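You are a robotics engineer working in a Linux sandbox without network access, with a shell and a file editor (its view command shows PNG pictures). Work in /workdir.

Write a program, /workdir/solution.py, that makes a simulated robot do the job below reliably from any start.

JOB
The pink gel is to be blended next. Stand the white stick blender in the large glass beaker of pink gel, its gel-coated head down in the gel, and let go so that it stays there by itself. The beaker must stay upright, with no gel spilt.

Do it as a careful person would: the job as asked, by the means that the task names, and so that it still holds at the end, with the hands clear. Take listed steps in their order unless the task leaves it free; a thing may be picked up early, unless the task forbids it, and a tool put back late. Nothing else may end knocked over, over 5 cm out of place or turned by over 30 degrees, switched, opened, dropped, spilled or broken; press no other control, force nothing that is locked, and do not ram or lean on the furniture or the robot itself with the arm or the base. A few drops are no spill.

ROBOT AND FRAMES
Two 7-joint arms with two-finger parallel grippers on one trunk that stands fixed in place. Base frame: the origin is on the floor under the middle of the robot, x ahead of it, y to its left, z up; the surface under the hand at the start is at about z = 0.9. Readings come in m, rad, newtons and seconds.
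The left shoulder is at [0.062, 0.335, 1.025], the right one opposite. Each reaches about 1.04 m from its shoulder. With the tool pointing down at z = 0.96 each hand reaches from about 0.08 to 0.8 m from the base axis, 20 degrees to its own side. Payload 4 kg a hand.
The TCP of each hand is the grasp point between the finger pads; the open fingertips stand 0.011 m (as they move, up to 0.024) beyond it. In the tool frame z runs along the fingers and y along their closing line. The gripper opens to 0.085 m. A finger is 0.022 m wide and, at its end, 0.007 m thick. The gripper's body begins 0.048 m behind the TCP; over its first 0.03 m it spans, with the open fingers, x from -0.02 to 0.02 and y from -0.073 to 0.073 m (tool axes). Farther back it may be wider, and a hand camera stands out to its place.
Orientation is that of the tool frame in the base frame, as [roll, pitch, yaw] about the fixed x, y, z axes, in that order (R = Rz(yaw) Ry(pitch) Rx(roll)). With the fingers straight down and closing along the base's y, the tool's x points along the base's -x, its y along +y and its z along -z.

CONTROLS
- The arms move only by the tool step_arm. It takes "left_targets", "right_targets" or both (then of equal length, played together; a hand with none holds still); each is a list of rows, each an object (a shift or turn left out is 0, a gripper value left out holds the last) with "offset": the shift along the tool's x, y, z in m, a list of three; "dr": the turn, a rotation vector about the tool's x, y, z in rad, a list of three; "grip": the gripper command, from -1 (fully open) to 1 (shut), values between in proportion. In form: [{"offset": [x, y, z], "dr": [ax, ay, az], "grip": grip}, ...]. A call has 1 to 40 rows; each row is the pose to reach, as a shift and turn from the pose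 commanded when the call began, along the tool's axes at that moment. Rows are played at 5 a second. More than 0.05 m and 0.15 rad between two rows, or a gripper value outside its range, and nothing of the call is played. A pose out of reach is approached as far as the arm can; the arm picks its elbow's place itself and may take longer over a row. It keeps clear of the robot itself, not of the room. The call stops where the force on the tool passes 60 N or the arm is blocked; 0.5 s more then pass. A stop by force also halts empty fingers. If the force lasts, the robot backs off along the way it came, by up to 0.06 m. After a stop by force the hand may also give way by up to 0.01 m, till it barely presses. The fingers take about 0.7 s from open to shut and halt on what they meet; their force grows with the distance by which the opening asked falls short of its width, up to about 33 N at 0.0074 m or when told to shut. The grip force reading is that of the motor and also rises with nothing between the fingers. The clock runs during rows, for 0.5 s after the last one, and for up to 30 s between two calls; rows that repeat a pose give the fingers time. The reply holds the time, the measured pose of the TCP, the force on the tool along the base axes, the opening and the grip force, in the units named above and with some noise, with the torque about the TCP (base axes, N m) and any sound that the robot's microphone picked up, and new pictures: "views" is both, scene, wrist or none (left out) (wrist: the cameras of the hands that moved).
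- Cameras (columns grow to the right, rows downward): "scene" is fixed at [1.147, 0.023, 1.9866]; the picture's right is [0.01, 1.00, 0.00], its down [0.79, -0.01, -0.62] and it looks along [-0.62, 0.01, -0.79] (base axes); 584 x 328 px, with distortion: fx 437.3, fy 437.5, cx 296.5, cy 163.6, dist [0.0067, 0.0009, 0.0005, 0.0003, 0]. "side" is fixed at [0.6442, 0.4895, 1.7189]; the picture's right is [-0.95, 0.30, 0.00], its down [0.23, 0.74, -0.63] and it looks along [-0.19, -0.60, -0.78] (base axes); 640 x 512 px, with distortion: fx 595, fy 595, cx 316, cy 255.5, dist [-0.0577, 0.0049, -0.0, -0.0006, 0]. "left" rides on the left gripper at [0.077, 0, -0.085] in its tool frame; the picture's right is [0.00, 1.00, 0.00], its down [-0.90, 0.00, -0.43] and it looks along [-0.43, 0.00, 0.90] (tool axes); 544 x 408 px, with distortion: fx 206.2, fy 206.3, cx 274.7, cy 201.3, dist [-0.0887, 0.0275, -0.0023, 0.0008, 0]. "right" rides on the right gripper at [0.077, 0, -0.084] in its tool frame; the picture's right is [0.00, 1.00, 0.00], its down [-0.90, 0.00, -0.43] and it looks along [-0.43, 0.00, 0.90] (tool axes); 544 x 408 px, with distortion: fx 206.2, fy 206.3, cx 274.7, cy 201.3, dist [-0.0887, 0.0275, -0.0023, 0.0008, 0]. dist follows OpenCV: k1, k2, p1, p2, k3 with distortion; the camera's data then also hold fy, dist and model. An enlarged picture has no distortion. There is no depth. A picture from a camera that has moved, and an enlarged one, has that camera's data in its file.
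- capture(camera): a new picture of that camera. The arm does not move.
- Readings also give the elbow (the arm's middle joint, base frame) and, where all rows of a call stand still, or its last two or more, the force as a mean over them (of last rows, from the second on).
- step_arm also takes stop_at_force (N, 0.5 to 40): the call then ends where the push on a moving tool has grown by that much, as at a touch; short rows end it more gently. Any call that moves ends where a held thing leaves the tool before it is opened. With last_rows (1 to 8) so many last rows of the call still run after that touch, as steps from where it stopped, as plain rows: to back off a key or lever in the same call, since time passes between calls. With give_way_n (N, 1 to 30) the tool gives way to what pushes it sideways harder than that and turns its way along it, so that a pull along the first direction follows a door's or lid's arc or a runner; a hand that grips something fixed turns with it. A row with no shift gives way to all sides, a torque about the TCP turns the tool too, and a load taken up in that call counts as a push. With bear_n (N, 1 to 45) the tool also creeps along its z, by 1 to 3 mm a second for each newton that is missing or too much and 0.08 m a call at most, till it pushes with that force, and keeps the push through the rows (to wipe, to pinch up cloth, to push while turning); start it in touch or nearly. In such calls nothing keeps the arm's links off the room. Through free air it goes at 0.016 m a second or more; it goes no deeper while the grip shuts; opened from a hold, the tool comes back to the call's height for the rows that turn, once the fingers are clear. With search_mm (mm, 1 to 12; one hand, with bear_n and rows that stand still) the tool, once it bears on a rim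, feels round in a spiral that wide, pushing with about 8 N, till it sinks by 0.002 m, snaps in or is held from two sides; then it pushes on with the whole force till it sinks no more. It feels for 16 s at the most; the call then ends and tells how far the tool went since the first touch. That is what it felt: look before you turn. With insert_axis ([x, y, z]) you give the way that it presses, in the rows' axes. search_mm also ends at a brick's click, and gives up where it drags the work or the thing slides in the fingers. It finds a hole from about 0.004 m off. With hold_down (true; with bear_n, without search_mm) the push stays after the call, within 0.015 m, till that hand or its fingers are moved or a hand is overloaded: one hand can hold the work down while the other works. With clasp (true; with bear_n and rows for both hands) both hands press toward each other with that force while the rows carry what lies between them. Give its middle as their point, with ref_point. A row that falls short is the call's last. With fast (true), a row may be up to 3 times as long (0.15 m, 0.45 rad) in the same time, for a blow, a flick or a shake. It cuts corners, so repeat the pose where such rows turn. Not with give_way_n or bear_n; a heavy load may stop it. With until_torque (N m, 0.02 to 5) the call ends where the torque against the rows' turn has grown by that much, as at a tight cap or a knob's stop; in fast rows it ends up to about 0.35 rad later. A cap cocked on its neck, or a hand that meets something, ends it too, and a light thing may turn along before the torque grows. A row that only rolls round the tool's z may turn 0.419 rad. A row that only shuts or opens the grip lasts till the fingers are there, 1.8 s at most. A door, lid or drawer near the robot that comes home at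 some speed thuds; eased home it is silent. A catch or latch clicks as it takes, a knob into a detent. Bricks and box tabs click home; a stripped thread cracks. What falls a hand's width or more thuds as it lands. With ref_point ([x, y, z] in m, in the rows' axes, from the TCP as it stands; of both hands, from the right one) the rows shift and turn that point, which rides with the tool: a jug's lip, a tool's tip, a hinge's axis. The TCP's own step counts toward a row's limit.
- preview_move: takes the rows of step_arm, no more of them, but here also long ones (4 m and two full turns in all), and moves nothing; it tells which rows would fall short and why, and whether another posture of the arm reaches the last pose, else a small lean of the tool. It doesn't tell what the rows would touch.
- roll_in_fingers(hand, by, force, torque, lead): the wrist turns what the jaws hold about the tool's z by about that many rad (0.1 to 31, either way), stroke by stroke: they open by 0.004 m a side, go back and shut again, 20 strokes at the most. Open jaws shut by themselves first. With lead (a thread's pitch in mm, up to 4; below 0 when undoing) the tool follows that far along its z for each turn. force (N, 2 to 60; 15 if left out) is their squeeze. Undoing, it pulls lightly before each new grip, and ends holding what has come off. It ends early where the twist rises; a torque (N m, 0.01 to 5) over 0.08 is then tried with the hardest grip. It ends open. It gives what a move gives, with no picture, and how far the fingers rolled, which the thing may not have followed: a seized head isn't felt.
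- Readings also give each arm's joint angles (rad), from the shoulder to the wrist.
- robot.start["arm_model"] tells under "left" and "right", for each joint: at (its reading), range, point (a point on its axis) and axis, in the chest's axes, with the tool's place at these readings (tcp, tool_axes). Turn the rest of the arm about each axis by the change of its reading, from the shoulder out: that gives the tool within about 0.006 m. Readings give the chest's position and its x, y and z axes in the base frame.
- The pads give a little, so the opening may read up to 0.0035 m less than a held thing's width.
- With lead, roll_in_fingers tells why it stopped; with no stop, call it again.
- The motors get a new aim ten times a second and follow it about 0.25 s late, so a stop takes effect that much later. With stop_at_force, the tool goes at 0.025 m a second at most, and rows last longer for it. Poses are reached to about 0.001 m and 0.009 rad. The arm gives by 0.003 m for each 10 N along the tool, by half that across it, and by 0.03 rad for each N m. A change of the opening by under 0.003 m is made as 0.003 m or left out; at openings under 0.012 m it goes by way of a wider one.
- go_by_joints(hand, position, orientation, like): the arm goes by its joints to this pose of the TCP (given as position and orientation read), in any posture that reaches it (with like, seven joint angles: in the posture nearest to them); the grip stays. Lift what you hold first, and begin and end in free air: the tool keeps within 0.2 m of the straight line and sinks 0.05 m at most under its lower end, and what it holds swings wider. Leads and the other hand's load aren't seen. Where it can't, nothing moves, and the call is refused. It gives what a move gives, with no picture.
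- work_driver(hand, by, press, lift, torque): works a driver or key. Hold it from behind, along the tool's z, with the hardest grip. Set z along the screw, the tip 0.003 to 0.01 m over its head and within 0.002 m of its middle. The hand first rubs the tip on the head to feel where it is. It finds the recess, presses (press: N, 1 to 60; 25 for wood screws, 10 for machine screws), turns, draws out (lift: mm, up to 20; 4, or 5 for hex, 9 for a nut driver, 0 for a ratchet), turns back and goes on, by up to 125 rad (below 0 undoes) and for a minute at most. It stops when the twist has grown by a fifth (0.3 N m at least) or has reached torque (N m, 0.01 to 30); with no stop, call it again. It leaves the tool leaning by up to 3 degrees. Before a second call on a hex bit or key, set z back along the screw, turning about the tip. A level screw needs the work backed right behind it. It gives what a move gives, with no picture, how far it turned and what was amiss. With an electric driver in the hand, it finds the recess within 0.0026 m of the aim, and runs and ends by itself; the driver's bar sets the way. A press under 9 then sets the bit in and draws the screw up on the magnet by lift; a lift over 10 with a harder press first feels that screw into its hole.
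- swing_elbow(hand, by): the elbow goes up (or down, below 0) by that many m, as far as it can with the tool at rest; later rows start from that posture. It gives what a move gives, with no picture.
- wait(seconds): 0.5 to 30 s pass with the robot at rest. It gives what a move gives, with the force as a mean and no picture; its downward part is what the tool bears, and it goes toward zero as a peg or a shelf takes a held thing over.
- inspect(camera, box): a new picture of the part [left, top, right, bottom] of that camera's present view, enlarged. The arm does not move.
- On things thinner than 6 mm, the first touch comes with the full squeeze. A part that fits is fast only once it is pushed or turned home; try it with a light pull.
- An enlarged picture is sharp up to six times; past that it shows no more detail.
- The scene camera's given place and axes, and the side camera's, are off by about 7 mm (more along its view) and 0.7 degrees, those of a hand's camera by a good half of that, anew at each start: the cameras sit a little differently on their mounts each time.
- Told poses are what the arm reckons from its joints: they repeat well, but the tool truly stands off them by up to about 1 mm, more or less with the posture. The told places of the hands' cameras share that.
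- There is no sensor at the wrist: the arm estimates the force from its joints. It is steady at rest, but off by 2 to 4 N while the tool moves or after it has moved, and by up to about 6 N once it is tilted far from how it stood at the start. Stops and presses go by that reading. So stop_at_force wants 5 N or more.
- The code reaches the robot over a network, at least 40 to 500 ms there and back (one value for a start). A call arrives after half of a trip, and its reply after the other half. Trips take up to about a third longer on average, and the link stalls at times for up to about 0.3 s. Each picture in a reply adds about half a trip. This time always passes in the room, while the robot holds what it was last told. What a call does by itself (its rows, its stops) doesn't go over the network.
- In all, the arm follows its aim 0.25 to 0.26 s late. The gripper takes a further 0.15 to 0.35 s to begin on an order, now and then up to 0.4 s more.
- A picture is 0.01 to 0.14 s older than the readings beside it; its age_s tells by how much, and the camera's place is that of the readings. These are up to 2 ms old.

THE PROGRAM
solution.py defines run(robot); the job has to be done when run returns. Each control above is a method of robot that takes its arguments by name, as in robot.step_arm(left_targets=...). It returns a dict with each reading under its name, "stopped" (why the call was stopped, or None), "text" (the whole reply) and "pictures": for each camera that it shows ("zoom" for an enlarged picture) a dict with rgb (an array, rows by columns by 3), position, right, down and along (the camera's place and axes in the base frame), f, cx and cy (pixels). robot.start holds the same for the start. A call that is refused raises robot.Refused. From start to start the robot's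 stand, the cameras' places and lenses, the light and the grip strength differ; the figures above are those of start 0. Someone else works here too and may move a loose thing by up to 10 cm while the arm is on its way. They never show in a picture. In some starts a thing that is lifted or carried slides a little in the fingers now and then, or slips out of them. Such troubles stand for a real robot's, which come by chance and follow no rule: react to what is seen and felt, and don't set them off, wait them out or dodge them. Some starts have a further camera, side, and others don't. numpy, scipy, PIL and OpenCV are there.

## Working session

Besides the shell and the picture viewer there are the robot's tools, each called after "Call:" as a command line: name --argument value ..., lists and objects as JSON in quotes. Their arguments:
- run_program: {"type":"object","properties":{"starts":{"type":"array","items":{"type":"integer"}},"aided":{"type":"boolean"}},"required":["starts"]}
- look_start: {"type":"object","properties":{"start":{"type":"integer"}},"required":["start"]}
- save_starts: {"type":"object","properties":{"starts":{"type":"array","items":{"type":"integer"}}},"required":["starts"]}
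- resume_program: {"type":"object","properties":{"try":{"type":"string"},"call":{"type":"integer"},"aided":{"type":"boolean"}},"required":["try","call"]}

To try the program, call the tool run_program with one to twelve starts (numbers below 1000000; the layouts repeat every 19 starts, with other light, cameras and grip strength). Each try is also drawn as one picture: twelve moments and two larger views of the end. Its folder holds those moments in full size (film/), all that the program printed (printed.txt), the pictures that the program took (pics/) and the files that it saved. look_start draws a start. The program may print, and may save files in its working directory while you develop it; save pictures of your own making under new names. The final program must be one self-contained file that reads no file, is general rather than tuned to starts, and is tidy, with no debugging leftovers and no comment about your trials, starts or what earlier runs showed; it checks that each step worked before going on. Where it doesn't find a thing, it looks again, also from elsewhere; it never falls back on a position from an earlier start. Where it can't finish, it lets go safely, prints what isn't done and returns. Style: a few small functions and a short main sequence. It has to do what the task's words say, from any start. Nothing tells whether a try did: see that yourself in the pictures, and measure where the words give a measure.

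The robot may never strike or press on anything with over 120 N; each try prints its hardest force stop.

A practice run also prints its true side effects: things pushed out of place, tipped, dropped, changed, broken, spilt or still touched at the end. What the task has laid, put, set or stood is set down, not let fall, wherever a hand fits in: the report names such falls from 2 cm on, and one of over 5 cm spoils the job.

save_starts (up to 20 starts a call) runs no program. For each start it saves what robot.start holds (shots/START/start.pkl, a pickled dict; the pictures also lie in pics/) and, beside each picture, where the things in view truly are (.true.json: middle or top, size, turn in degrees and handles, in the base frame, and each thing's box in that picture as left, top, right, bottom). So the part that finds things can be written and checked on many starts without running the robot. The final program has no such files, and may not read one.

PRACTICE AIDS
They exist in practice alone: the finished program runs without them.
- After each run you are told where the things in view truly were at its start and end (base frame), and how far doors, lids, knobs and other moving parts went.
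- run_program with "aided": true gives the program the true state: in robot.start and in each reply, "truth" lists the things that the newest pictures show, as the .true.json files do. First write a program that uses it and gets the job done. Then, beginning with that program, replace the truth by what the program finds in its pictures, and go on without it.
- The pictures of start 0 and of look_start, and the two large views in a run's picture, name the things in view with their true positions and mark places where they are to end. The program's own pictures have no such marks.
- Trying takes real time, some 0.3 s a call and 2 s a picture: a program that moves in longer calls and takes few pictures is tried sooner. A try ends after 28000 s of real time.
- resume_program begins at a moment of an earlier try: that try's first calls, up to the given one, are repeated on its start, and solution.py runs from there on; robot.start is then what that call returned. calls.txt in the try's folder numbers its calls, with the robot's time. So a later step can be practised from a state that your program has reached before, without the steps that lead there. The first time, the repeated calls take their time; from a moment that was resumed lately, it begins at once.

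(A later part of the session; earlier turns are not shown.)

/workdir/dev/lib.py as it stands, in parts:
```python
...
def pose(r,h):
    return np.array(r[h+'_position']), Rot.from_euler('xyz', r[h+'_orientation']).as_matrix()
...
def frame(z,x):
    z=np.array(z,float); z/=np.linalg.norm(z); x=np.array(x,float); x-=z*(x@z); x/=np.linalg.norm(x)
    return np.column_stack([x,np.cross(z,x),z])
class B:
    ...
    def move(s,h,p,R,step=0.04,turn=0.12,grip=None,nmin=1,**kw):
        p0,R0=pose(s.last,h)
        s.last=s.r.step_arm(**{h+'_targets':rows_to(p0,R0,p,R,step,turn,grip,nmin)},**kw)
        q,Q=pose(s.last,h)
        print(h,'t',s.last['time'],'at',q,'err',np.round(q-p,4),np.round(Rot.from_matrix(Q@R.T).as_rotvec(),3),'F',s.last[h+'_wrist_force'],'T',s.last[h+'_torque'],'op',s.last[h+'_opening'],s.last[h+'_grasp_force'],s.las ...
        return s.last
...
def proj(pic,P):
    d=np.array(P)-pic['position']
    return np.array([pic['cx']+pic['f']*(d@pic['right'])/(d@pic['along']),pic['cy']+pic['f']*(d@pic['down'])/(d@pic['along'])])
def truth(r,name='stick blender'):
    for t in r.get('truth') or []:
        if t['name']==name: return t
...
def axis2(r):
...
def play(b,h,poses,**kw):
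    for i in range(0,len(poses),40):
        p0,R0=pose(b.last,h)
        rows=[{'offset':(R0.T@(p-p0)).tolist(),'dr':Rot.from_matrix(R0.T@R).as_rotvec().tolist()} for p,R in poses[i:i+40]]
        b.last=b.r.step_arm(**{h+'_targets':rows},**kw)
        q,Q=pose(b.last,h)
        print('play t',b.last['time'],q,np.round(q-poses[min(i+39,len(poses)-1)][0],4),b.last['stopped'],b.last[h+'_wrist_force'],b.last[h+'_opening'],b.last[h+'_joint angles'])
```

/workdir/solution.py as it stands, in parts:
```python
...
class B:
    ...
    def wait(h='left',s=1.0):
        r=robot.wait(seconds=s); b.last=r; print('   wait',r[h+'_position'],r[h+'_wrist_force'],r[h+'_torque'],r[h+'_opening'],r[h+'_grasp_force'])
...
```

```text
truly, at the end (base frame, m): stick blender middle [0.65, 0.0, 1.09], turned -125.0 degrees; large glass beaker middle [0.65, -0.006, 0.97], turned 90.0 degrees; blender run button middle [0.626, 0.017, 1.208], slid to -0.0 (shut 0.0, open 0.003); blender speed switch middle [0.625, 0.017, 1.165], slid to -0.0 (shut 0.0, open 0.013); blender cord middle [0.611, -0.369, 1.052]; silicone mat middle [0.655, 0.014, 0.903], turned 92.0 degrees; silicone spatula middle [0.607, -0.071, 0.912], turned 16.0 degrees; cream jar lid middle [0.785, 0.3, 0.949], turned 100.0 degrees; cream jar middle [0.785, 0.3, 0.926], turned 100.0 degrees; cream jar lid middle [0.71, 0.395, 0.949], turned 160.0 degrees
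truly, parts that move: blender run button slides from 0 (shut) to 3 (open) mm: -0 at the start, -0 to -0 on the way, -0 at the end; blender speed switch slides from 0 (shut) to 13 (open) mm: 0 at the start, 0 to 0 on the way, -0 at the end
, 0.51, -0.18] op 0.0524 31.2 None J [0.555, 0.311, 0.168, 1.974, -2.817, 0.719, 2.847] elbow [0.1731, 0.2659, 1.4251]
   wait [0.6488, 0.0012, 1.2128] [2.0, 0.8, -4.5] [0.04, 0.57, -0.16] 0.0524 32.1
      LOOK aim t 47.0 [6.490e-01 1.000e-03 1.105e+00] [-0. -0. -1.] beaker ([0.65, -0.006, 0.97], 90.0, 0) inhand [-1.078e-01  1.000e-04  3.100e-03] [-1.     0.001  0.026]
left t 50.7 at [6.4970e-01 1.0000e-03 1.1976e+00] err [-0.0001  0.0003  0.0098] [-0.004 -0.001 -0.   ] F [1.1, 0.6, -1.0] T [-0.21, 0.4, -0.13] op 0.0524 31.5 stopped in row 12 (left hand): the force on the tool changed by as much as was asked; the commanded pose now lies on the row's line, as far along as the tool got J [0.726, 0.351, 0.391, 2.002, -2.786, 0.801, 2.758] elbow [0.174, 0.237, 1.419]
   wait [0.6497, 0.001, 1.1976] [0.9, 0.6, -2.0] [-0.2, 0.39, -0.13] 0.0524 31.8
      LOOK bottom t 52.5 [0.65 0.   1.09] [-0. -0. -1.] beaker ([0.65, -0.006, 0.97], 90.0, 0) inhand [-0.1076  0.0005  0.0033] [-1.    -0.002  0.023]
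time: 52.5
left_position: [0.6497, 0.001, 1.1976]
left_orientation: [3.065, -1.548, -0.532]
left_wrist_force: [0.9, 0.6, -2.0]
left_mean force: [1.12, 0.55, -1.73]
left_torque: [-0.2, 0.39, -0.13]
left_opening: 0.0524
left_grasp_force: 31.8
left_joint angles: [0.726, 0.351, 0.391, 2.002, -2.787, 0.799, 2.758]
left_elbow: [0.174, 0.237, 1.419]
right_position: [0.3296, -0.2495, 1.12]
right_orientation: [-3.136, 1.114, -2.419]
right_wrist_force: [-0.4, 0.5, 1.0]
right_mean force: [-0.54, 0.37, 0.95]
right_torque: [-0.33, 0.0, -0.04]
right_opening: 0.0851
right_grasp_force: 0.1
right_joint angles: [1.279, -1.133, 0.469, 2.489, 0.843, 0.67, 2.686]
right_elbow: [-0.0428, -0.6961, 1.2059]
chest position: [0.0001, -0.0, 1.0249]
chest axes: [[1.0, 0.0, -0.0001], [0.0, 1.0, 0.0], [0.0001, 0.0, 1.0]]
   wait [0.6498, 0.0012, 1.1972] [-0.3, 1.0, 3.0] [-0.12, 0.33, 0.17] 0.0851 0.0
      LOOK opened t 57.8 [0.65 0.   1.09] [-0. -0. -1.] beaker ([0.65, -0.006, 0.97], 90.0, 0) inhand [-0.1072  0.0015  0.003 ] [-1.     0.005  0.02 ]
left t 61.4 at [0.5511 0.0691 1.2001] err [-0.0002 -0.0005 -0.0002] [0.004 0.001 0.001] F [0.7, 2.7, 2.3] T [-0.13, 0.02, -0.37] op 0.0851 0.1 None J [0.726, 0.099, 0.424, 2.327, -2.74, 0.873, 2.841] elbow [0.0969, 0.3049, 1.4429]
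   wait [0.5511, 0.0691, 1.2002] [0.6, 2.6, 2.2] [-0.14, 0.01, -0.37] 0.0851 0.1
      LOOK end t 67.5 [0.65 0.   1.09] [-0. -0. -1.] beaker ([0.65, -0.006, 0.97], 90.0, 0) inhand [-0.1071  0.0002  0.1234] [-1.     0.001  0.026]

start 10: the program crashed; ended at 37 s after 21 calls; force stops 1, the hardest at 146 N; side effects: jar tipped; jar was pushed out of place; picture: runs/006_start10/film.png
truly, at the start (base frame, m): stick blender middle [0.394, 0.084, 0.931], turned 171.0 degrees; large glass beaker middle [0.6, -0.006, 0.97], turned 90.0 degrees; blender run button middle [0.376, -0.032, 0.96], slid to -0.0 (shut 0.0, open 0.003); blender speed switch middle [0.383, 0.011, 0.961], slid to 0.0 (shut 0.0, open 0.013); beater disc middle [0.42, 0.251, 0.931], turned to -0.0 degrees (shut 0.0, open 360.0); silicone spatula middle [0.557, -0.071, 0.912], turned 16.0 degrees; silicone mat middle [0.605, 0.014, 0.903], turned 92.0 degrees
truly, at the end (base frame, m): stick blender middle [0.327, 0.098, 0.931], turned 47.0 degrees; large glass beaker middle [0.6, -0.006, 0.97], turned 90.0 degrees; cream jar middle [0.755, 0.425, 0.926], turned 120.0 degrees; cream jar middle [0.824, 0.073, 0.929], turned -91.0 degrees; blender run button middle [0.29, -0.017, 0.931], slid to -0.0 (shut 0.0, open 0.003); blender cord middle [0.429, -0.458, 0.913]; cream jar lid middle [0.824, 0.073, 0.906], turned -91.0 degrees; cream jar lid middle [0.66, 0.395, 0.949], turned 160.0 degrees; blender speed switch middle [0.292, 0.026, 0.931], slid to 0.0 (shut 0.0, open 0.013); cream jar middle [0.66, 0.395, 0.926], turned 160.0 degrees; silicone spatula middle [0.557, -0.071, 0.912], turned 16.0 degrees; acidity meter middle [0.703, 0.574, 0.91], turned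 162.0 degrees; digital scale middle [0.675, -0.4, 0.909], turned 90.0 degrees; silicone mat middle [0.605, 0.014, 0.903], turned 92.0 degrees
truly, parts that move: blender run button slides from 0 (shut) to 3 (open) mm: -0 at the start, -0 to -0 on the way, -0 at the end; blender speed switch slides from 0 (shut) to 13 (open) mm: 0 at the start, 0 to 0 on the way, 0 at the end; beater disc turns from 0 (shut) to 360 (open) degrees: -0 at the start, -1.3 to -0 on the way, -1.3 at the end
K raised t 20.7 [0.327 0.098 0.931] [ 0.07   0.998 -0.   ] beaker ([0.6, -0.006, 0.97], 90.0, 0) inhand [-0.4096  0.0183 -0.0848] [-0.002 -0.859 -0.511]
right t 24.3 at [ 0.3298 -0.2509  1.1193] err [-0.0002 -0.0009 -0.0007] [-0.001 -0.004 -0.001] F [-0.9, 3.1, 0.4] T [-0.39, -0.05, -0.27] op 0.0851 0.0 None J [1.262, -1.131, 0.473, 2.496, 0.843, 0.654, 2.688] elbow [-0.0499, -0.6931, 1.2072]
      LOOK aim t 24.3 [0.327 0.098 0.931] [ 0.07   0.998 -0.   ] beaker ([0.6, -0.006, 0.97], 90.0, 0) inhand [-0.4097  0.0184 -0.0844] [-0.003 -0.858 -0.514]
left t 30.2 at [0.7126 0.4027 1.2667] err [ 0.0008 -0.0003 -0.    ] [-0.002 -0.01  -0.003] F [0.5, 4.5, 2.3] T [0.56, -0.13, -0.83] op 0.0 19.4 None J [-0.412, 0.616, -0.246, 1.99, -2.824, 1.555, 1.541] elbow [0.2789, 0.432, 1.3691]
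      LOOK aim t 30.2 [0.327 0.098 0.931] [ 0.07   0.998 -0.   ] beaker ([0.6, -0.006, 0.97], 90.0, 0) inhand [-0.3341 -0.097  -0.4829] [ 1.     0.002 -0.007]
left t 36.4 at [0.9823 0.3182 0.9852] err [-0.0036  0.0082  0.0781] [-0.097  0.093 -0.053] F [0.2, 2.9, 1.4] T [0.11, -0.1, -0.48] op 0.0 19.7 stopped in row 24 (left hand): the force on the tool passed its limit at 146 N (the readings are from after the stop); the commanded pose is now the measured one J [-0.143, 1.689, -1.806, 0.918, -3.077, 1.192, 1.691] elbow [0.4731, 0.4029, 0.981]
      LOOK aim t 36.4 [0.327 0.098 0.931] [ 0.07   0.998 -0.   ] beaker ([0.6, -0.006, 0.97], 90.0, 0) inhand [ 0.1321  0.0755 -0.6765] [-0.099  0.877  0.471]
Traceback (most recent call last):
  File "solution.py", line 103, in run
    aim(0.99,step=0.01,stop_at_force=6); wait()
    ~~~^^^^^^^^^^^^^^^^^^^^^^^^^^^^^^^^
  File "solution.py", line 101, in aim
    b.move('left',np.array([*st['k'][:2],z])+Q@(p-tip),Q@R,**kw)
    ~~~~~~^^^^^^^^^^^^^^^^^^^^^^^^^^^^^^^^^^^^^^^^^^^^^^^^^^^^^^
  File "solution.py", line 20, in move
    s.last=s.r.step_arm(**{h+'_targets':rows_to(p0,R0,p,R,step,turn,grip,nmin)},**kw)
           ~~~~~~~~~~~~^^^^^^^^^^^^^^^^^^^^^^^^^^^^^^^^^^^^^^^^^^^^^^^^^^^^^^^^^^^^^^
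Refused: the rows must be a list of 1 to 40 entries

start 11: the program ran to its end; ended at 68 s after 35 calls; force stops 0; side effects: none; picture: runs/006_start11/film.png
truly, at the start (base frame, m): stick blender middle [0.394, 0.034, 0.931], turned 171.0 degrees; large glass beaker middle [0.6, -0.056, 0.97], turned 90.0 degrees; blender run button middle [0.376, -0.082, 0.96], slid to -0.0 (shut 0.0, open 0.003); blender speed switch middle [0.383, -0.039, 0.961], slid to 0.0 (shut 0.0, open 0.013); beater disc middle [0.42, 0.201, 0.931], turned to -0.0 degrees (shut 0.0, open 360.0); silicone spatula middle [0.557, -0.121, 0.912], turned 16.0 degrees; silicone mat middle [0.605, -0.036, 0.903], turned 92.0 degrees
truly, at the end (base frame, m): stick blender middle [0.601, -0.05, 1.09], turned -125.0 degrees; large glass beaker middle [0.6, -0.056, 0.97], turned 90.0 degrees; blender run button middle [0.577, -0.033, 1.208], slid to -0.0 (shut 0.0, open 0.003); blender speed switch middle [0.576, -0.033, 1.165], slid to -0.0 (shut 0.0, open 0.013); blender cord middle [0.561, -0.419, 1.052]; silicone mat middle [0.605, -0.036, 0.903], turned 92.0 degrees; silicone spatula middle [0.557, -0.121, 0.912], turned 16.0 degrees; cream jar lid middle [0.735, 0.25, 0.949], turned 100.0 degrees; cream jar middle [0.735, 0.25, 0.926], turned 100.0 degrees; cream jar lid middle [0.66, 0.345, 0.949], turned 160.0 degrees
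truly, parts that move: blender run button slides from 0 (shut) to 3 (open) mm: -0 at the start, -0 to -0 on the way, -0 at the end; blender speed switch slides from 0 (shut) to 13 (open) mm: 0 at the start, 0 to 0 on the way, -0 at the end; beater disc turns from 0 (shut) to 360 (open) degrees: -0 at the start, -0 to -0 on the way, 0 at the end
0.0525 36.1 None J [-1.705, -0.511, -1.908, 1.976, -2.616, 0.768, 2.26] elbow [0.0747, 0.119, 1.3888]
   wait [0.5999, -0.0495, 1.2092] [-1.8, 1.0, -6.4] [0.42, 0.46, 0.03] 0.0525 36.4
      LOOK aim t 46.8 [ 0.601 -0.051  1.105] [-0. -0. -1.] beaker ([0.6, -0.056, 0.97], 90.0, 0) inhand [-0.1038  0.0006  0.0092] [-0.997 -0.     0.072]
left t 50.2 at [ 0.5993 -0.0483  1.1943] err [ 0.0004 -0.0003  0.0101] [-0.     0.     0.001] F [-0.2, -2.0, -1.0] T [0.48, 0.51, 0.16] op 0.0525 36.5 stopped in row 11 (left hand): the force on the tool changed by as much as was asked; the commanded pose now lies on the row's line, as far along as the tool got J [-1.721, -0.546, -1.911, 2.004, -2.644, 0.819, 2.267] elbow [0.0799, 0.1071, 1.3809]
   wait [0.5994, -0.0482, 1.1943] [-0.3, -2.1, -1.6] [0.46, 0.47, 0.18] 0.0525 35.6
      LOOK bottom t 52.0 [ 0.6   -0.049  1.09 ] [-0. -0. -1.] beaker ([0.6, -0.056, 0.97], 90.0, 0) inhand [-0.104   0.0002  0.0084] [-0.997 -0.001  0.072]
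time: 52.0
left_position: [0.5994, -0.0482, 1.1943]
left_orientation: [3.131, -1.499, -0.6]
left_wrist_force: [-0.3, -2.1, -1.6]
left_mean force: [-0.31, -2.06, -1.3]
left_torque: [0.46, 0.47, 0.18]
left_opening: 0.0525
left_grasp_force: 35.6
left_joint angles: [-1.721, -0.546, -1.911, 2.004, -2.644, 0.819, 2.265]
left_elbow: [0.0799, 0.1071, 1.3809]
right_position: [0.3299, -0.2501, 1.121]
right_orientation: [3.138, 1.117, -2.438]
right_wrist_force: [1.8, -0.6, -3.8]
right_mean force: [1.76, -0.6, -3.77]
right_torque: [0.43, -0.19, 0.21]
right_opening: 0.0851
right_grasp_force: 0.1
right_joint angles: [1.279, -1.134, 0.461, 2.491, 0.855, 0.674, 2.658]
right_elbow: [-0.0431, -0.6959, 1.2051]
chest position: [0.0003, -0.0001, 1.0247]
chest axes: [[1.0, 0.0, -0.0001], [0.0, 1.0, 0.0], [0.0001, 0.0, 1.0]]
   wait [0.5996, -0.0477, 1.1936] [-0.9, -0.4, 3.2] [0.42, 0.56, 0.13] 0.0851 0.2
      LOOK opened t 58.0 [ 0.601 -0.05   1.09 ] [-0. -0. -1.] beaker ([0.6, -0.056, 0.97], 90.0, 0) inhand [-0.1032  0.001   0.0095] [-0.998 -0.001  0.068]
left t 60.8 at [0.5012 0.0211 1.2031] err [-0.0001  0.0007  0.0002] [ 0.001  0.006 -0.002] F [-1.4, -0.1, 2.5] T [0.43, 0.39, 0.09] op 0.0851 0.1 None J [-1.223, -0.314, -1.492, 2.306, -2.639, 0.808, 2.47] elbow [0.0032, 0.206, 1.4232]
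   wait [0.5014, 0.0209, 1.2031] [-1.4, -0.3, 2.7] [0.44, 0.42, 0.11] 0.0851 0.0
      LOOK end t 66.9 [ 0.601 -0.05   1.09 ] [-0. -0. -1.] beaker ([0.6, -0.056, 0.97], 90.0, 0) inhand [-0.1037  0.0004  0.1304] [-0.997 -0.003  0.075]

start 12: the program ran to its end; ended at 57 s after 35 calls; force stops 0; side effects: none; picture: runs/006_start12/film.png
truly, at the start (base frame, m): stick blender middle [0.394, 0.084, 0.931], turned 171.0 degrees; large glass beaker middle [0.6, -0.006, 0.97], turned 90.0 degrees; blender run button middle [0.376, -0.032, 0.96], slid to -0.0 (shut 0.0, open 0.003); blender speed switch middle [0.383, 0.011, 0.961], slid to 0.0 (shut 0.0, open 0.013); silicone spatula middle [0.557, -0.071, 0.912], turned 16.0 degrees; silicone mat middle [0.605, 0.014, 0.903], turned 92.0 degrees
truly, at the end (base frame, m): stick blender middle [0.599, 0.0, 1.09], turned -125.0 degrees; large glass beaker middle [0.6, -0.006, 0.97], turned 90.0 degrees; blender run button middle [0.575, 0.016, 1.208], slid to -0.0 (shut 0.0, open 0.003); blender speed switch middle [0.574, 0.017, 1.165], slid to -0.0 (shut 0.0, open 0.013); blender cord middle [0.561, -0.37, 1.052]; silicone mat middle [0.605, 0.014, 0.903], turned 92.0 degrees; silicone spatula middle [0.557, -0.071, 0.912], turned 16.0 degrees; cream jar lid middle [0.735, 0.3, 0.949], turned 100.0 degrees; cream jar middle [0.735, 0.3, 0.926], turned 100.0 degrees; digital scale middle [0.675, -0.4, 0.909], turned 90.0 degrees; cream jar lid middle [0.66, 0.395, 0.949], turned 160.0 degrees
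truly, parts that move: blender run button slides from 0 (shut) to 3 (open) mm: -0 at the start, -0 to -0 on the way, -0 at the end; blender speed switch slides from 0 (shut) to 13 (open) mm: 0 at the start, 0 to 0 on the way, -0 at the end
, 0.26, 0.19] op 0.0524 43.3 None J [0.375, 0.264, -0.141, 2.115, -3.011, 0.813, 3.082] elbow [0.1631, 0.2949, 1.431]
   wait [0.6005, -0.0007, 1.2081] [-1.4, -1.4, -8.8] [-0.11, 0.28, 0.23] 0.0524 42.9
      LOOK aim t 38.7 [0.6   0.    1.105] [-0. -0. -1.] beaker ([0.6, -0.006, 0.97], 90.0, 0) inhand [-0.1031 -0.0008 -0.0016] [-1.    -0.005 -0.007]
left t 41.5 at [ 6.0040e-01 -2.0000e-04  1.1935e+00] err [-0.0001  0.      0.0104] [-0.     0.     0.002] F [-1.4, 0.9, -3.4] T [-0.15, 0.19, -0.22] op 0.0524 43.2 stopped in row 11 (left hand): the force on the tool changed by as much as was asked; the commanded pose now lies on the row's line, as far along as the tool got J [0.684, 0.286, 0.237, 2.147, -2.946, 0.881, 2.944] elbow [0.156, 0.2591, 1.4279]
   wait [0.6005, -0.0002, 1.1935] [-1.3, 1.0, -4.1] [-0.16, 0.24, -0.23] 0.0524 43.3
      LOOK bottom t 43.1 [0.6   0.    1.091] [-0. -0. -1.] beaker ([0.6, -0.006, 0.97], 90.0, 0) inhand [-0.1025 -0.0004 -0.0013] [-1.    -0.005 -0.007]
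time: 43.1
left_position: [0.6005, -0.0002, 1.1935]
left_orientation: [0.603, -1.562, 1.93]
left_wrist_force: [-1.3, 1.0, -4.1]
left_mean force: [-1.24, 0.92, -3.7]
left_torque: [-0.16, 0.24, -0.23]
left_opening: 0.0524
left_grasp_force: 43.3
left_joint angles: [0.684, 0.286, 0.237, 2.147, -2.946, 0.881, 2.943]
left_elbow: [0.156, 0.2591, 1.4279]
right_position: [0.329, -0.2505, 1.1201]
right_orientation: [-3.138, 1.117, -2.426]
right_wrist_force: [0.4, -0.4, 1.3]
right_mean force: [0.61, -0.37, 1.23]
right_torque: [0.06, 0.31, 0.22]
right_opening: 0.0853
right_grasp_force: 0.1
right_joint angles: [1.292, -1.143, 0.457, 2.492, 0.862, 0.686, 2.655]
right_elbow: [-0.0389, -0.6989, 1.202]
chest position: [-0.0001, -0.0, 1.0246]
chest axes: [[1.0, 0.0, -0.0001], [0.0, 1.0, 0.0], [0.0001, 0.0, 1.0]]
   wait [0.6003, -0.0004, 1.1922] [0.5, 0.9, 0.6] [-0.19, 0.27, -0.12] 0.0853 0.1
      LOOK opened t 48.6 [0.599 0.    1.09 ] [-0. -0. -1.] beaker ([0.6, -0.006, 0.97], 90.0, 0) inhand [-0.1022  0.     -0.0024] [-1.    -0.004 -0.011]
left t 50.9 at [0.5026 0.0693 1.1933] err [0.0006 0.0009 0.0007] [-0.002  0.004  0.003] F [0.4, 0.6, 0.0] T [-0.21, 0.29, -0.13] op 0.0853 0.0 None J [0.791, 0.04, 0.387, 2.471, -2.894, 0.96, 2.971] elbow [0.0781, 0.3198, 1.445]
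   wait [0.5025, 0.0684, 1.1934] [0.6, 1.2, 0.5] [-0.17, 0.34, -0.2] 0.0853 0.0
      LOOK end t 56.5 [0.599 0.    1.09 ] [-0. -0. -1.] beaker ([0.6, -0.006, 0.97], 90.0, 0) inhand [-0.104   0.0003  0.1177] [-1.    -0.009 -0.005]
```

```bash
cd /workdir; for s in 4 10 9; do echo == $s; grep -E 'gripped|play|upright|raised' runs/006_start$s/printed.txt | cut -c1-260; done; for s in 1 2 3 5 6 7 8 9 11 12; do echo == $s; grep -E 'LOOK (gripped|upright|raised|aim|bottom)' runs/006_start$s/printed.txt | sed 's/.*inhand//' | tr '\n' ' ' | cut -c1-420; echo; done
```

```text
== 4
      LOOK gripped t 10.5 [0.394 0.084 0.931] [ 0.15   0.989 -0.   ] beaker ([0.6, -0.006, 0.97], 90.0, 0) inhand [-0.102   0.0004  0.0008] [-1.     0.002  0.002]
play t 12.0 [ 0.3783 -0.005   1.0072] [-0.0304 -0.0682 -0.1948] stopped in row 5 (left hand): the held thing left the tool; the commanded pose is now the measured one [-1.1, -2.1, -0.1] 0.0 [0.618, 0.309, -0.089, 1.644, -0.176, 1.061, 1.073]
      LOOK upright t 13.6 [0.393 0.088 0.931] [ 0.14  0.99 -0.  ] beaker ([0.6, -0.006, 0.97], 90.0, 0) inhand [-0.1086 -0.0018  0.0533] [-0.975 -0.014 -0.222]
      LOOK raised t 17.6 [0.393 0.088 0.931] [ 0.14  0.99 -0.  ] beaker ([0.6, -0.006, 0.97], 90.0, 0) inhand [-0.4091 -0.0106 -0.0275] [-0.    -0.892 -0.451]
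== 10
      LOOK gripped t 12.4 [0.394 0.084 0.931] [ 0.15   0.989 -0.   ] beaker ([0.6, -0.006, 0.97], 90.0, 0) inhand [-0.1023  0.0002  0.0008] [-1.     0.001  0.002]
play t 15.1 [0.3798 0.0015 1.0477] [-0.0289 -0.0617 -0.1543] stopped in row 7 (left hand): the held thing left the tool; the commanded pose is now the measured one [-1.0, 0.2, -0.9] 0.0 [0.403, 0.241, -0.232, 1.649, -0.284, 1.08, 1.152]
      LOOK upright t 16.8 [0.327 0.098 0.931] [ 0.07   0.998 -0.   ] beaker ([0.6, -0.006, 0.97], 90.0, 0) inhand [-0.1264  0.0622  0.0767] [-0.936  0.022 -0.352]
      LOOK raised t 20.7 [0.327 0.098 0.931] [ 0.07   0.998 -0.   ] beaker ([0.6, -0.006, 0.97], 90.0, 0) inhand [-0.4096  0.0183 -0.0848] [-0.002 -0.859 -0.511]
== 9
      LOOK gripped t 12.7 [0.444 0.084 0.931] [ 0.15   0.989 -0.   ] beaker ([0.65, -0.006, 0.97], 90.0, 0) inhand [-0.1023 -0.0002  0.0003] [-1.    -0.004 -0.   ]
play t 21.1 [0.4577 0.064  1.2027] [-0.001   0.0008  0.0007] None [0.4, 3.4, -5.1] 0.0524 [-0.288, -0.079, -0.745, 2.505, -2.929, 0.899, 2.958]
      LOOK upright t 22.9 [0.469 0.056 1.099] [ 0.09  -0.06  -0.994] beaker ([0.65, -0.006, 0.97], 90.0, 0) inhand [-0.1036  0.0002  0.0136] [-0.994 -0.002  0.108]
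      LOOK raised t 25.6 [0.462 0.061 1.233] [ 0.03 -0.01 -1.  ] beaker ([0.65, -0.006, 0.97], 90.0, 0) inhand [-1.07e-01 -1.00e-04  3.80e-03] [-1.    -0.01   0.027]
== 1
 [-0.1017 -0.0013 -0.0002] [-1.    -0.01  -0.003]  [-0.1055 -0.0008  0.0129] [-0.998 -0.01   0.055]  [-0.1057 -0.0008  0.0123] [-0.998 -0.007  0.064]  [-0.1058 -0.0012  0.0124] [-0.998 -0.005  0.057]  [-0.1057 -0.001   0.0125] [-0.998 -0.011  0.059]  [-0.1058 -0.0019  0.0127] [-0.998 -0.009  0.055]  [-0.1054 -0.0005  0.0128] [-0.998 -0.01   0.059]  [-0.1053 -0.0007  0.013 ] [-0.998 -0.01   0.057]  [-0.1053 -0.0011  0

== 2
 [-0.102  -0.0007 -0.    ] [-1.     0.007 -0.003]  [-0.1016 -0.001   0.018 ] [-0.989  0.001  0.149]  [-1.007e-01  1.000e-04  1.730e-02] [-0.989 -0.004  0.145]  [-0.1018 -0.0004  0.0179] [-0.99  -0.004  0.144]  [-0.1008 -0.0011  0.0172] [-0.989  0.003  0.146]  [-0.1008 -0.0003  0.0172] [-0.989  0.004  0.147]  [-0.1011 -0.0008  0.0179] [-0.99  -0.003  0.143]  [-0.1009 -0.0003  0.0174] [-0.989 -0.003  0.146]  [-0.1006 -

== 3
 [-0.1024 -0.0003  0.0004] [-1.    -0.003  0.   ]  [-0.1032 -0.0005  0.0165] [-0.991 -0.002  0.136]  [-0.1036 -0.0003  0.0167] [-0.991  0.002  0.136]  [-0.1032 -0.0008  0.017 ] [-0.99  -0.011  0.14 ]  [-0.1042  0.0007  0.018 ] [-0.99  0.    0.14]  [-0.103   0.0004  0.0165] [-0.991 -0.002  0.136]  [-0.1035 -0.0003  0.0172] [-0.99  -0.001  0.14 ]  [-1.032e-01  1.000e-04  1.700e-02] [-0.99  -0.001  0.139]  [-0.1039 -0.0

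== 5
 [-0.1018 -0.0004 -0.    ] [-1.     0.003  0.   ]  [-0.1019  0.0011  0.0006] [-1.    -0.001 -0.002]  [-0.1011  0.0018 -0.0003] [-1.  0. -0.]  [-0.1011  0.001  -0.    ] [-1. -0.  0.]  [-1.02e-01  1.20e-03 -1.00e-04] [-1.     0.002 -0.001]  [-0.1013  0.001   0.0006] [-1.     0.001 -0.001]  [-0.1015  0.0018 -0.0002] [-1.     0.001 -0.001]  [-0.1026  0.0011 -0.0003] [-1.     0.003 -0.003]  [-0.1015  0.0012  0.    ] [-1. 

== 6
 [-0.1023  0.      0.0007] [-1.    -0.008 -0.   ]  [-1.038e-01  1.000e-04  1.790e-02] [-0.989 -0.003  0.149]  [-0.1037  0.      0.0183] [-0.989 -0.002  0.146]  [-0.104  -0.      0.0184] [-0.989 -0.002  0.145]  [-0.1036  0.0006  0.0183] [-0.989 -0.006  0.15 ]  [-0.1037  0.0003  0.0182] [-0.989 -0.003  0.151]  [-0.1041  0.0003  0.0179] [-0.988 -0.003  0.153]  [-0.103   0.0004  0.0189] [-0.989 -0.002  0.151]  [-0.1038  

== 7
 [-0.102  -0.0005  0.0007] [-1.    -0.004 -0.   ]  [-0.103  -0.0018  0.0106] [-0.997 -0.006  0.082]  [-0.1026 -0.0011  0.0106] [-0.996 -0.001  0.085]  [-0.1026 -0.0007  0.0109] [-0.996 -0.003  0.085]  [-0.1029 -0.001   0.0107] [-0.996 -0.002  0.089]  [-0.1033 -0.0011  0.0097] [-0.996 -0.002  0.087]  [-0.1025 -0.0012  0.0104] [-0.996 -0.002  0.087]  [-0.1031 -0.0008  0.0106] [-0.996 -0.002  0.087]  [-0.1032 -0.0013  0

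== 8
 [-0.1014  0.0002 -0.    ] [-1.    -0.005 -0.004]  [-1.021e-01  1.000e-04  1.380e-02] [-0.994 -0.008  0.111]  [-0.1025  0.0003  0.0126] [-0.994 -0.003  0.109]  [-1.019e-01 -1.000e-04  1.350e-02] [-0.994 -0.003  0.108]  [-1.017e-01 -1.000e-04  1.330e-02] [-0.994 -0.002  0.109]  [-0.1029  0.0005  0.0139] [-0.994 -0.003  0.107]  [-1.026e-01  1.000e-04  1.300e-02] [-0.994 -0.003  0.106]  [-1.031e-01 -1.000e-04  1.330e-02

== 9
 [-0.1023 -0.0002  0.0003] [-1.    -0.004 -0.   ]  [-0.1036  0.0002  0.0136] [-0.994 -0.002  0.108]  [-1.07e-01 -1.00e-04  3.80e-03] [-1.    -0.01   0.027]  [-0.1074 -0.0006  0.0032] [-1.    -0.009  0.027]  [-1.068e-01  1.000e-04  3.700e-03] [-1.     0.003  0.023]  [-1.067e-01 -1.000e-04  3.700e-03] [-1.    -0.005  0.022]  [-0.1074  0.0003  0.0036] [-1.     0.002  0.025]  [-1.078e-01  1.000e-04  3.100e-03] [-1.     0

== 11
 [-0.1031 -0.0008  0.0002] [-1.    -0.004 -0.   ]  [-1.039e-01  1.000e-04  8.800e-03] [-0.997 -0.004  0.078]  [-0.1039  0.0002  0.0088] [-0.997 -0.002  0.072]  [-0.1036  0.0006  0.0094] [-0.997 -0.002  0.072]  [-1.035e-01  1.000e-04  8.500e-03] [-0.997 -0.001  0.079]  [-0.1027  0.0006  0.0091] [-0.997  0.     0.077]  [-0.1035  0.      0.0086] [-0.997 -0.003  0.074]  [-0.1038  0.0006  0.0092] [-0.997 -0.     0.072]  [

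== 12
 [-1.022e-01 -2.000e-04  1.000e-04] [-1.    -0.002  0.   ]  [-1.029e-01 -1.000e-04 -1.800e-03] [-1.    -0.005 -0.01 ]  [-0.103  -0.0008 -0.0016] [-1.    -0.005 -0.004]  [-0.1033 -0.0008 -0.0016] [-1.    -0.004 -0.006]  [-0.1027 -0.0004 -0.0016] [-1.    -0.005 -0.008]  [-0.1033 -0.0002 -0.002 ] [-1.    -0.005 -0.007]  [-0.1027 -0.0009 -0.0015] [-1.    -0.005 -0.007]  [-0.1031 -0.0008 -0.0016] [-1.    -0.005 -0.007]  [
```

View /workdir/runs/006_start10/film.png

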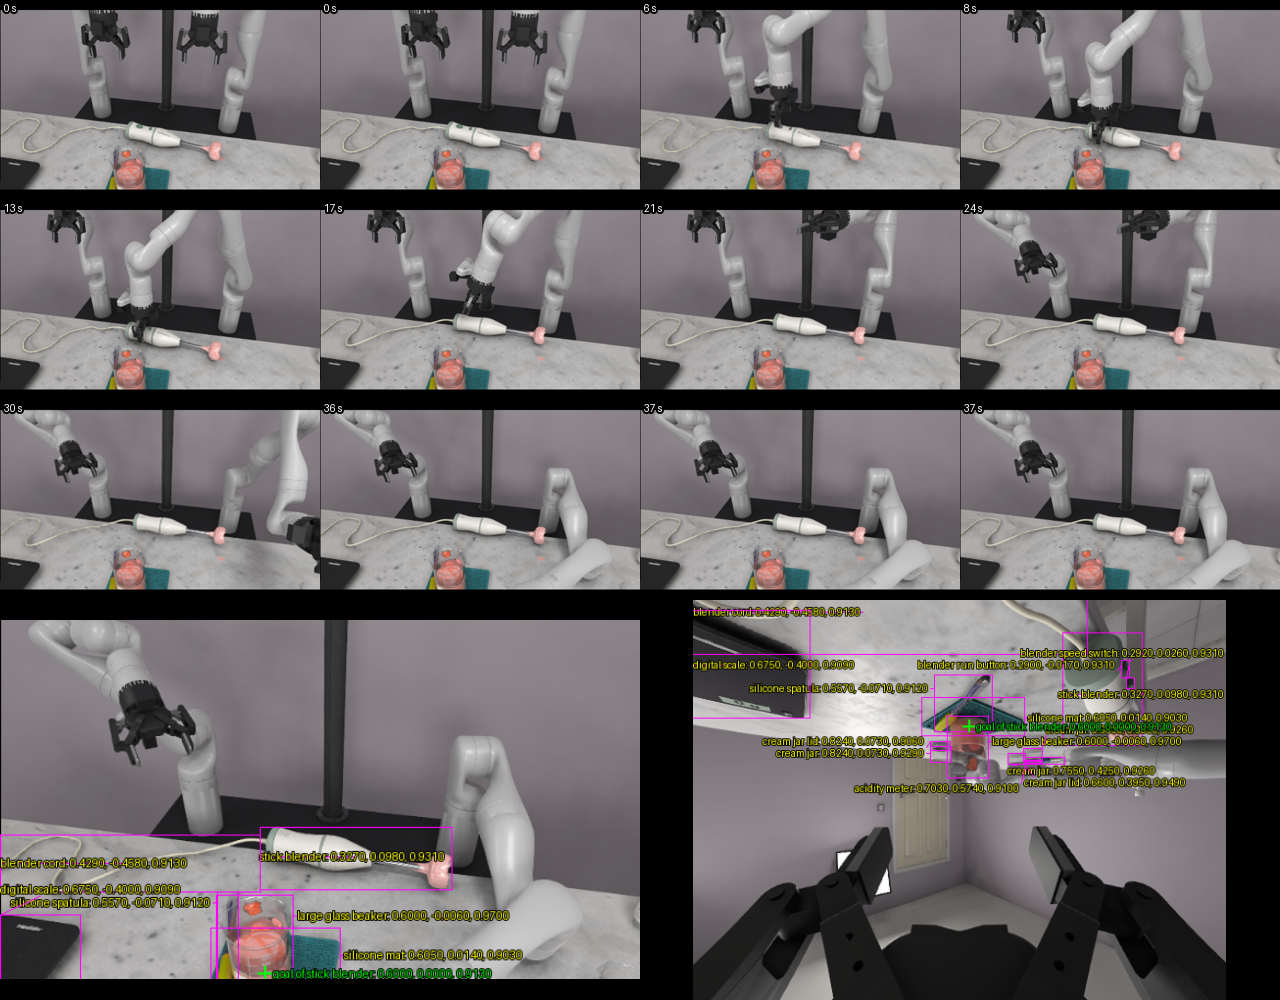

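```bash
cd /workdir; cat > dev/collect.py <<'EOF'
import builtins
LOG=open('log.txt','w')
def print(*a,**k): builtins.print(*a,**k,file=LOG,flush=True)
def say(*a): builtins.print(*a); print(*a)
def zoom(robot,cam,pic,pts,margin=0.12):
    uv=np.array([proj(pic,p) for p in pts]); lo,hi=uv.min(0),uv.max(0); m=(hi-lo).max()*margin
    H,W=pic['rgb'].shape[:2]
    box=[int(max(lo[0]-m,0)),int(max(lo[1]-m,0)),int(min(hi[0]+m,W)),int(min(hi[1]+m,H))]
    return robot.inspect(camera=cam,box=box)['pictures']['zoom']
def run(robot):
    b=B(robot); st={}; D={'start':robot.start}
    try: main(robot,b,st,D)
    finally: pickle.dump(D,open('data.pkl','wb'))
def main(robot,b,st,D):
    def look(tag='',cams=('scene','right','left')):
        got=None;k=None
        for cam in cams:
            r=robot.capture(camera=cam); x=axis2(r)
            D[tag+'_'+cam]=dict(pic=r['pictures'][cam],truth=r['truth'],state={k:v for k,v in b.last.items() if k.startswith(('left','right'))})
            got=got or x; k=k or truth(r,'large glass beaker')
            if got and k and tag in('x',): break
        if k:
            kk=np.array(k['centre'])+0.0065*np.array([np.cos(np.radians(k['yaw'])),np.sin(np.radians(k['yaw'])),0])
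            if 'k' in st and np.linalg.norm(kk-st['k'])>0.004: say('BEAKER MOVED',tag,kk-st['k'],k['yaw'])
            st['k']=kk
        p,R=pose(b.last,'left')
        if got: print('      LOOK',tag,'t',b.last['time'],got[0],np.round(got[1],3),'beaker',k and (k['centre'],k['yaw'],k['tilt']),'inhand',np.round(R.T@(got[0]-p),4),np.round(R.T@got[1],3))
        return got
    def zoomed(tag,cam,pts):
        e=D[tag+'_'+cam]; return dict(e,pic=zoom(robot,cam,e['pic'],pts))
    def held():
        if b.last['left_opening']<0.048 or b.last['stopped']:
            say('LOST',b.last['stopped'],b.last['left_opening'],b.last['time']); robot.wait(seconds=2); say(look('lost')); return False
        return True
    c,a=axis2(robot.start); st['k']=np.array(truth(robot.start,'large glass beaker')['centre'])+[0,0.0065,0]
    def watch(k,dist,z,pitch=45,az=45):
        d=np.array([np.cos(np.radians(az)),np.sin(np.radians(az)),0])
        return np.array([k[0],k[1],z])-dist*d, frame(d*np.sin(np.radians(pitch))-[0,0,np.cos(np.radians(pitch))],-d)
    b.move('right',[0.25,-0.33,1.28],frame([0.35,0.35,-1],[-1,-1,0])); look('park',('right',))
    S=-0.102
    for i in range(3):
        a[2]=0
        R=frame([0,0,-1],-a)
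        g=c+a*S; g[2]=0.931
        b.move('left',g+0.04*a+[0,0,0.16],R,grip=-1)
        c2,a2=look('survey',('left',))
        if np.linalg.norm(c2-c)<0.003:
            D['surveyz_left']=zoomed('survey','left',[c-0.19*a,c+0.19*a])
            b.move('left',g+[0,0,0.06],R,grip=-1)
            c2,a2=look('hover',('left',))
        if np.linalg.norm(c2-c)<0.003: break
        say('BLENDER MOVED',c2-c,a2,b.last['time']); c,a=c2,a2
    b.move('left',g,R,step=0.01,stop_at_force=8)
    if b.last['stopped']: say(b.last['stopped']); return
    c2,a2=look('down',('left',))
    if np.linalg.norm(c2-c)>0.003: say('MOVED LATE',c2-c); return
    b.last=robot.step_arm(left_targets=[{'grip':0.03}]*6); say('grip',b.last['left_opening'],b.last['left_grasp_force'])
    L=0.18-S
    poses=[]
    for t in np.linspace(0,1,33)[1:]:
        th=(t*t*(2-t)*0.5+0.5*t)*np.pi/2
        Rt=R@Rot.from_rotvec([0,th,0]).as_matrix()
        p=g+0.06*a*t; p[2]=0.9+L*np.sin(th)+0.031*np.cos(th)+0.004*min(1,t*8)+0.04*max(0,t-0.55)**2/0.2
        poses.append((p,Rt))
    play(b,'left',poses)
    if not held(): return
    c,a=look('upright',('left','right'))
    Rv=frame([np.cos(-1.05),np.sin(-1.05),0],[0,0,1]); p=poses[-1][0].copy(); p[2]=1.033+0.03+L
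    b.move('left',p,Rv,step=0.02,turn=0.08)
    if not held(): return
    b.move('left',[*st['k'][:2],p[2]],Rv,step=0.02)
    if not held(): return
    b.move('right',*watch(st['k'],0.34,1.3,50))
    c,a=look('over'); k=st['k']
    D['overz_right']=zoomed('over','right',[c-0.18*a,c+0.18*a,k-[0,0,0.07]])
    D['overb_right']=zoomed('over','right',[k+[0,0,0.12],k-[0,0,0.08]])
    def aim(z,tag='x',**kw):
        c,a=look(tag)
        p,R=pose(b.last,'left')
        Q=Rot.align_vectors([[0,0,-1]],[a])[0].as_matrix()
        tip=c+0.18*a
        b.move('left',np.array([*st['k'][:2],z])+Q@(p-tip),Q@R,**kw)
    aim(1.058,step=0.02)
    if not held(): return
    aim(0.925,step=0.005,stop_at_force=7)
    if not held(): return
    aim(0.90,step=0.002,stop_at_force=6); c,a=look('bottom',('right','left'))
    D['bottomz_right']=zoomed('bottom','right',[c-0.18*a,c+0.18*a,k-[0,0,0.07]])
    p,Q=pose(b.last,'left'); say('tilt in hand',np.round(np.degrees((Q.T@a)[2]),1),'J',b.last['left_joint angles'])
    b.last=robot.step_arm(left_targets=[{'grip':g} for g in np.linspace(-0.1,-1,8)])
    b.move('left',p-0.12*Q[:,2],Q,step=0.015)
    say(look('end',('right','left')))
EOF
cat dev/lib.py dev/collect.py > solution.py
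```

```text
(no output)
```

Call:
run_program --starts '[4,10,2,13]' --aided true

```text
start 4: the program ran to its end; ended at 44 s after 34 calls; force stops 0; side effects: none; picture: runs/007_start4/film.png
truly, at the start (base frame, m): stick blender middle [0.394, 0.084, 0.931], turned 171.0 degrees; large glass beaker middle [0.6, -0.006, 0.97], turned 90.0 degrees; blender speed switch middle [0.383, 0.011, 0.961], slid to 0.0 (shut 0.0, open 0.013); blender run button middle [0.376, -0.032, 0.96], slid to -0.0 (shut 0.0, open 0.003); beater disc middle [0.42, 0.251, 0.931], turned to -0.0 degrees (shut 0.0, open 360.0); silicone spatula middle [0.557, -0.071, 0.912], turned 16.0 degrees; silicone mat middle [0.605, 0.014, 0.903], turned 92.0 degrees; blender cord middle [0.437, -0.463, 0.908]
truly, at the end (base frame, m): stick blender middle [0.6, 0.002, 1.09], turned -150.0 degrees; large glass beaker middle [0.6, -0.006, 0.97], turned 90.0 degrees; blender run button middle [0.585, 0.027, 1.208], slid to -0.0 (shut 0.0, open 0.003); blender speed switch middle [0.585, 0.028, 1.165], slid to -0.0 (shut 0.0, open 0.013); beater disc middle [0.6, 0.002, 0.922], turned to -0.0 degrees (shut 0.0, open 360.0); silicone mat middle [0.605, 0.014, 0.903], turned 92.0 degrees; silicone spatula middle [0.557, -0.071, 0.912], turned 16.0 degrees; blender cord middle [0.56, -0.369, 1.053]; cream jar lid middle [0.735, 0.3, 0.949], turned 100.0 degrees; cream jar middle [0.735, 0.3, 0.926], turned 100.0 degrees; cream jar lid middle [0.66, 0.395, 0.949], turned 160.0 degrees; cream jar middle [0.66, 0.395, 0.926], turned 160.0 degrees
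truly, parts that move: blender speed switch slides from 0 (shut) to 13 (open) mm: 0 at the start, 0 to 0 on the way, -0 at the end; blender run button slides from 0 (shut) to 3 (open) mm: -0 at the start, -0 to -0 on the way, -0 at the end; beater disc turns from 0 (shut) to 360 (open) degrees: -0 at the start, -0 to -0 on the way, -0 at the end
grip 0.0524 44.7
tilt in hand -0.3 J [-0.044, 0.422, -0.26, 1.939, -2.072, 1.021, 2.536]
(array([0.6  , 0.002, 1.09 ]), array([-0., -0., -1.]))

start 10: the program ran to its end; ended at 24 s after 15 calls; force stops 0; side effects: blender on the floor; picture: runs/007_start10/film.png
truly, at the start (base frame, m): stick blender middle [0.394, 0.084, 0.931], turned 171.0 degrees; large glass beaker middle [0.6, -0.006, 0.97], turned 90.0 degrees; blender run button middle [0.376, -0.032, 0.96], slid to -0.0 (shut 0.0, open 0.003); blender speed switch middle [0.383, 0.011, 0.961], slid to 0.0 (shut 0.0, open 0.013); beater disc middle [0.42, 0.251, 0.931], turned to -0.0 degrees (shut 0.0, open 360.0); silicone spatula middle [0.557, -0.071, 0.912], turned 16.0 degrees; silicone mat middle [0.605, 0.014, 0.903], turned 92.0 degrees
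truly, at the end (base frame, m): stick blender middle [0.328, -0.533, 0.031], turned -39.0 degrees; large glass beaker middle [0.6, -0.006, 0.97], turned 90.0 degrees; silicone spatula middle [0.557, -0.071, 0.912], turned 16.0 degrees; silicone mat middle [0.605, 0.014, 0.903], turned 92.0 degrees
truly, parts that move: blender run button slides from 0 (shut) to 3 (open) mm: -0 at the start, -0 to -0 on the way, -0 at the end; blender speed switch slides from 0 (shut) to 13 (open) mm: 0 at the start, 0 to 0 on the way, 0 at the end; beater disc turns from 0 (shut) to 360 (open) degrees: -0 at the start, -0 to -0 on the way, -0 at the end
grip 0.0525 24.3
LOST stopped in row 27 (left hand): the held thing left the tool; the commanded pose is now the measured one 0.0413 20.2
None

start 2: the program ran to its end; ended at 55 s after 34 calls; force stops 0; side effects: none; picture: runs/007_start2/film.png
truly, at the start (base frame, m): stick blender middle [0.394, 0.034, 0.931], turned 171.0 degrees; large glass beaker middle [0.6, -0.056, 0.97], turned 90.0 degrees; blender run button middle [0.376, -0.082, 0.96], slid to -0.0 (shut 0.0, open 0.003); blender speed switch middle [0.383, -0.039, 0.961], slid to 0.0 (shut 0.0, open 0.013); beater disc middle [0.42, 0.201, 0.931], turned to -0.0 degrees (shut 0.0, open 360.0); silicone spatula middle [0.557, -0.121, 0.912], turned 16.0 degrees; silicone mat middle [0.605, -0.036, 0.903], turned 92.0 degrees
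truly, at the end (base frame, m): stick blender middle [0.601, -0.05, 1.09], turned -150.0 degrees; large glass beaker middle [0.6, -0.056, 0.97], turned 90.0 degrees; blender run button middle [0.586, -0.025, 1.208], slid to -0.0 (shut 0.0, open 0.003); blender speed switch middle [0.586, -0.024, 1.165], slid to -0.0 (shut 0.0, open 0.013); silicone mat middle [0.605, -0.036, 0.903], turned 92.0 degrees; silicone spatula middle [0.557, -0.121, 0.912], turned 16.0 degrees; blender cord middle [0.562, -0.419, 1.051]; cream jar lid middle [0.735, 0.25, 0.949], turned 100.0 degrees; cream jar middle [0.735, 0.25, 0.926], turned 100.0 degrees; cream jar lid middle [0.66, 0.345, 0.949], turned 160.0 degrees; cream jar middle [0.66, 0.345, 0.926], turned 160.0 degrees
truly, parts that move: blender run button slides from 0 (shut) to 3 (open) mm: -0 at the start, -0 to -0 on the way, -0 at the end; blender speed switch slides from 0 (shut) to 13 (open) mm: 0 at the start, 0 to 0 on the way, -0 at the end; beater disc turns from 0 (shut) to 360 (open) degrees: -0 at the start, -0 to -0 on the way, 0 at the end
grip 0.0525 28.5
tilt in hand 3.7 J [0.007, 0.417, -0.367, 1.868, -2.089, 0.815, 2.508]
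(array([ 0.601, -0.05 ,  1.09 ]), array([-0., -0., -1.]))

start 13: the program ran to its end; ended at 57 s after 34 calls; force stops 0; side effects: none; picture: runs/007_start13/film.png
truly, at the start (base frame, m): stick blender middle [0.394, 0.034, 0.931], turned 171.0 degrees; large glass beaker middle [0.6, -0.056, 0.97], turned 90.0 degrees; blender run button middle [0.376, -0.082, 0.96], slid to -0.0 (shut 0.0, open 0.003); blender speed switch middle [0.383, -0.039, 0.961], slid to 0.0 (shut 0.0, open 0.013); silicone spatula middle [0.557, -0.121, 0.912], turned 16.0 degrees; silicone mat middle [0.605, -0.036, 0.903], turned 92.0 degrees
truly, at the end (base frame, m): stick blender middle [0.6, -0.05, 1.09], turned -151.0 degrees; large glass beaker middle [0.6, -0.056, 0.97], turned 90.0 degrees; blender run button middle [0.586, -0.025, 1.208], slid to -0.0 (shut 0.0, open 0.003); blender speed switch middle [0.586, -0.024, 1.165], slid to -0.0 (shut 0.0, open 0.013); silicone mat middle [0.605, -0.036, 0.903], turned 92.0 degrees; silicone spatula middle [0.557, -0.121, 0.912], turned 16.0 degrees; blender cord middle [0.561, -0.42, 1.052]; cream jar lid middle [0.735, 0.25, 0.949], turned 100.0 degrees; cream jar middle [0.735, 0.25, 0.926], turned 100.0 degrees; cream jar lid middle [0.66, 0.345, 0.949], turned 160.0 degrees; cream jar middle [0.66, 0.345, 0.926], turned 160.0 degrees
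truly, parts that move: blender run button slides from 0 (shut) to 3 (open) mm: -0 at the start, -0 to -0 on the way, -0 at the end; blender speed switch slides from 0 (shut) to 13 (open) mm: 0 at the start, 0 to 0 on the way, -0 at the end
grip 0.0524 33.8
tilt in hand 0.9 J [0.072, 0.431, -0.276, 1.89, -2.152, 0.909, 2.557]
(array([ 0.6 , -0.05,  1.09]), array([-0., -0., -1.]))
```

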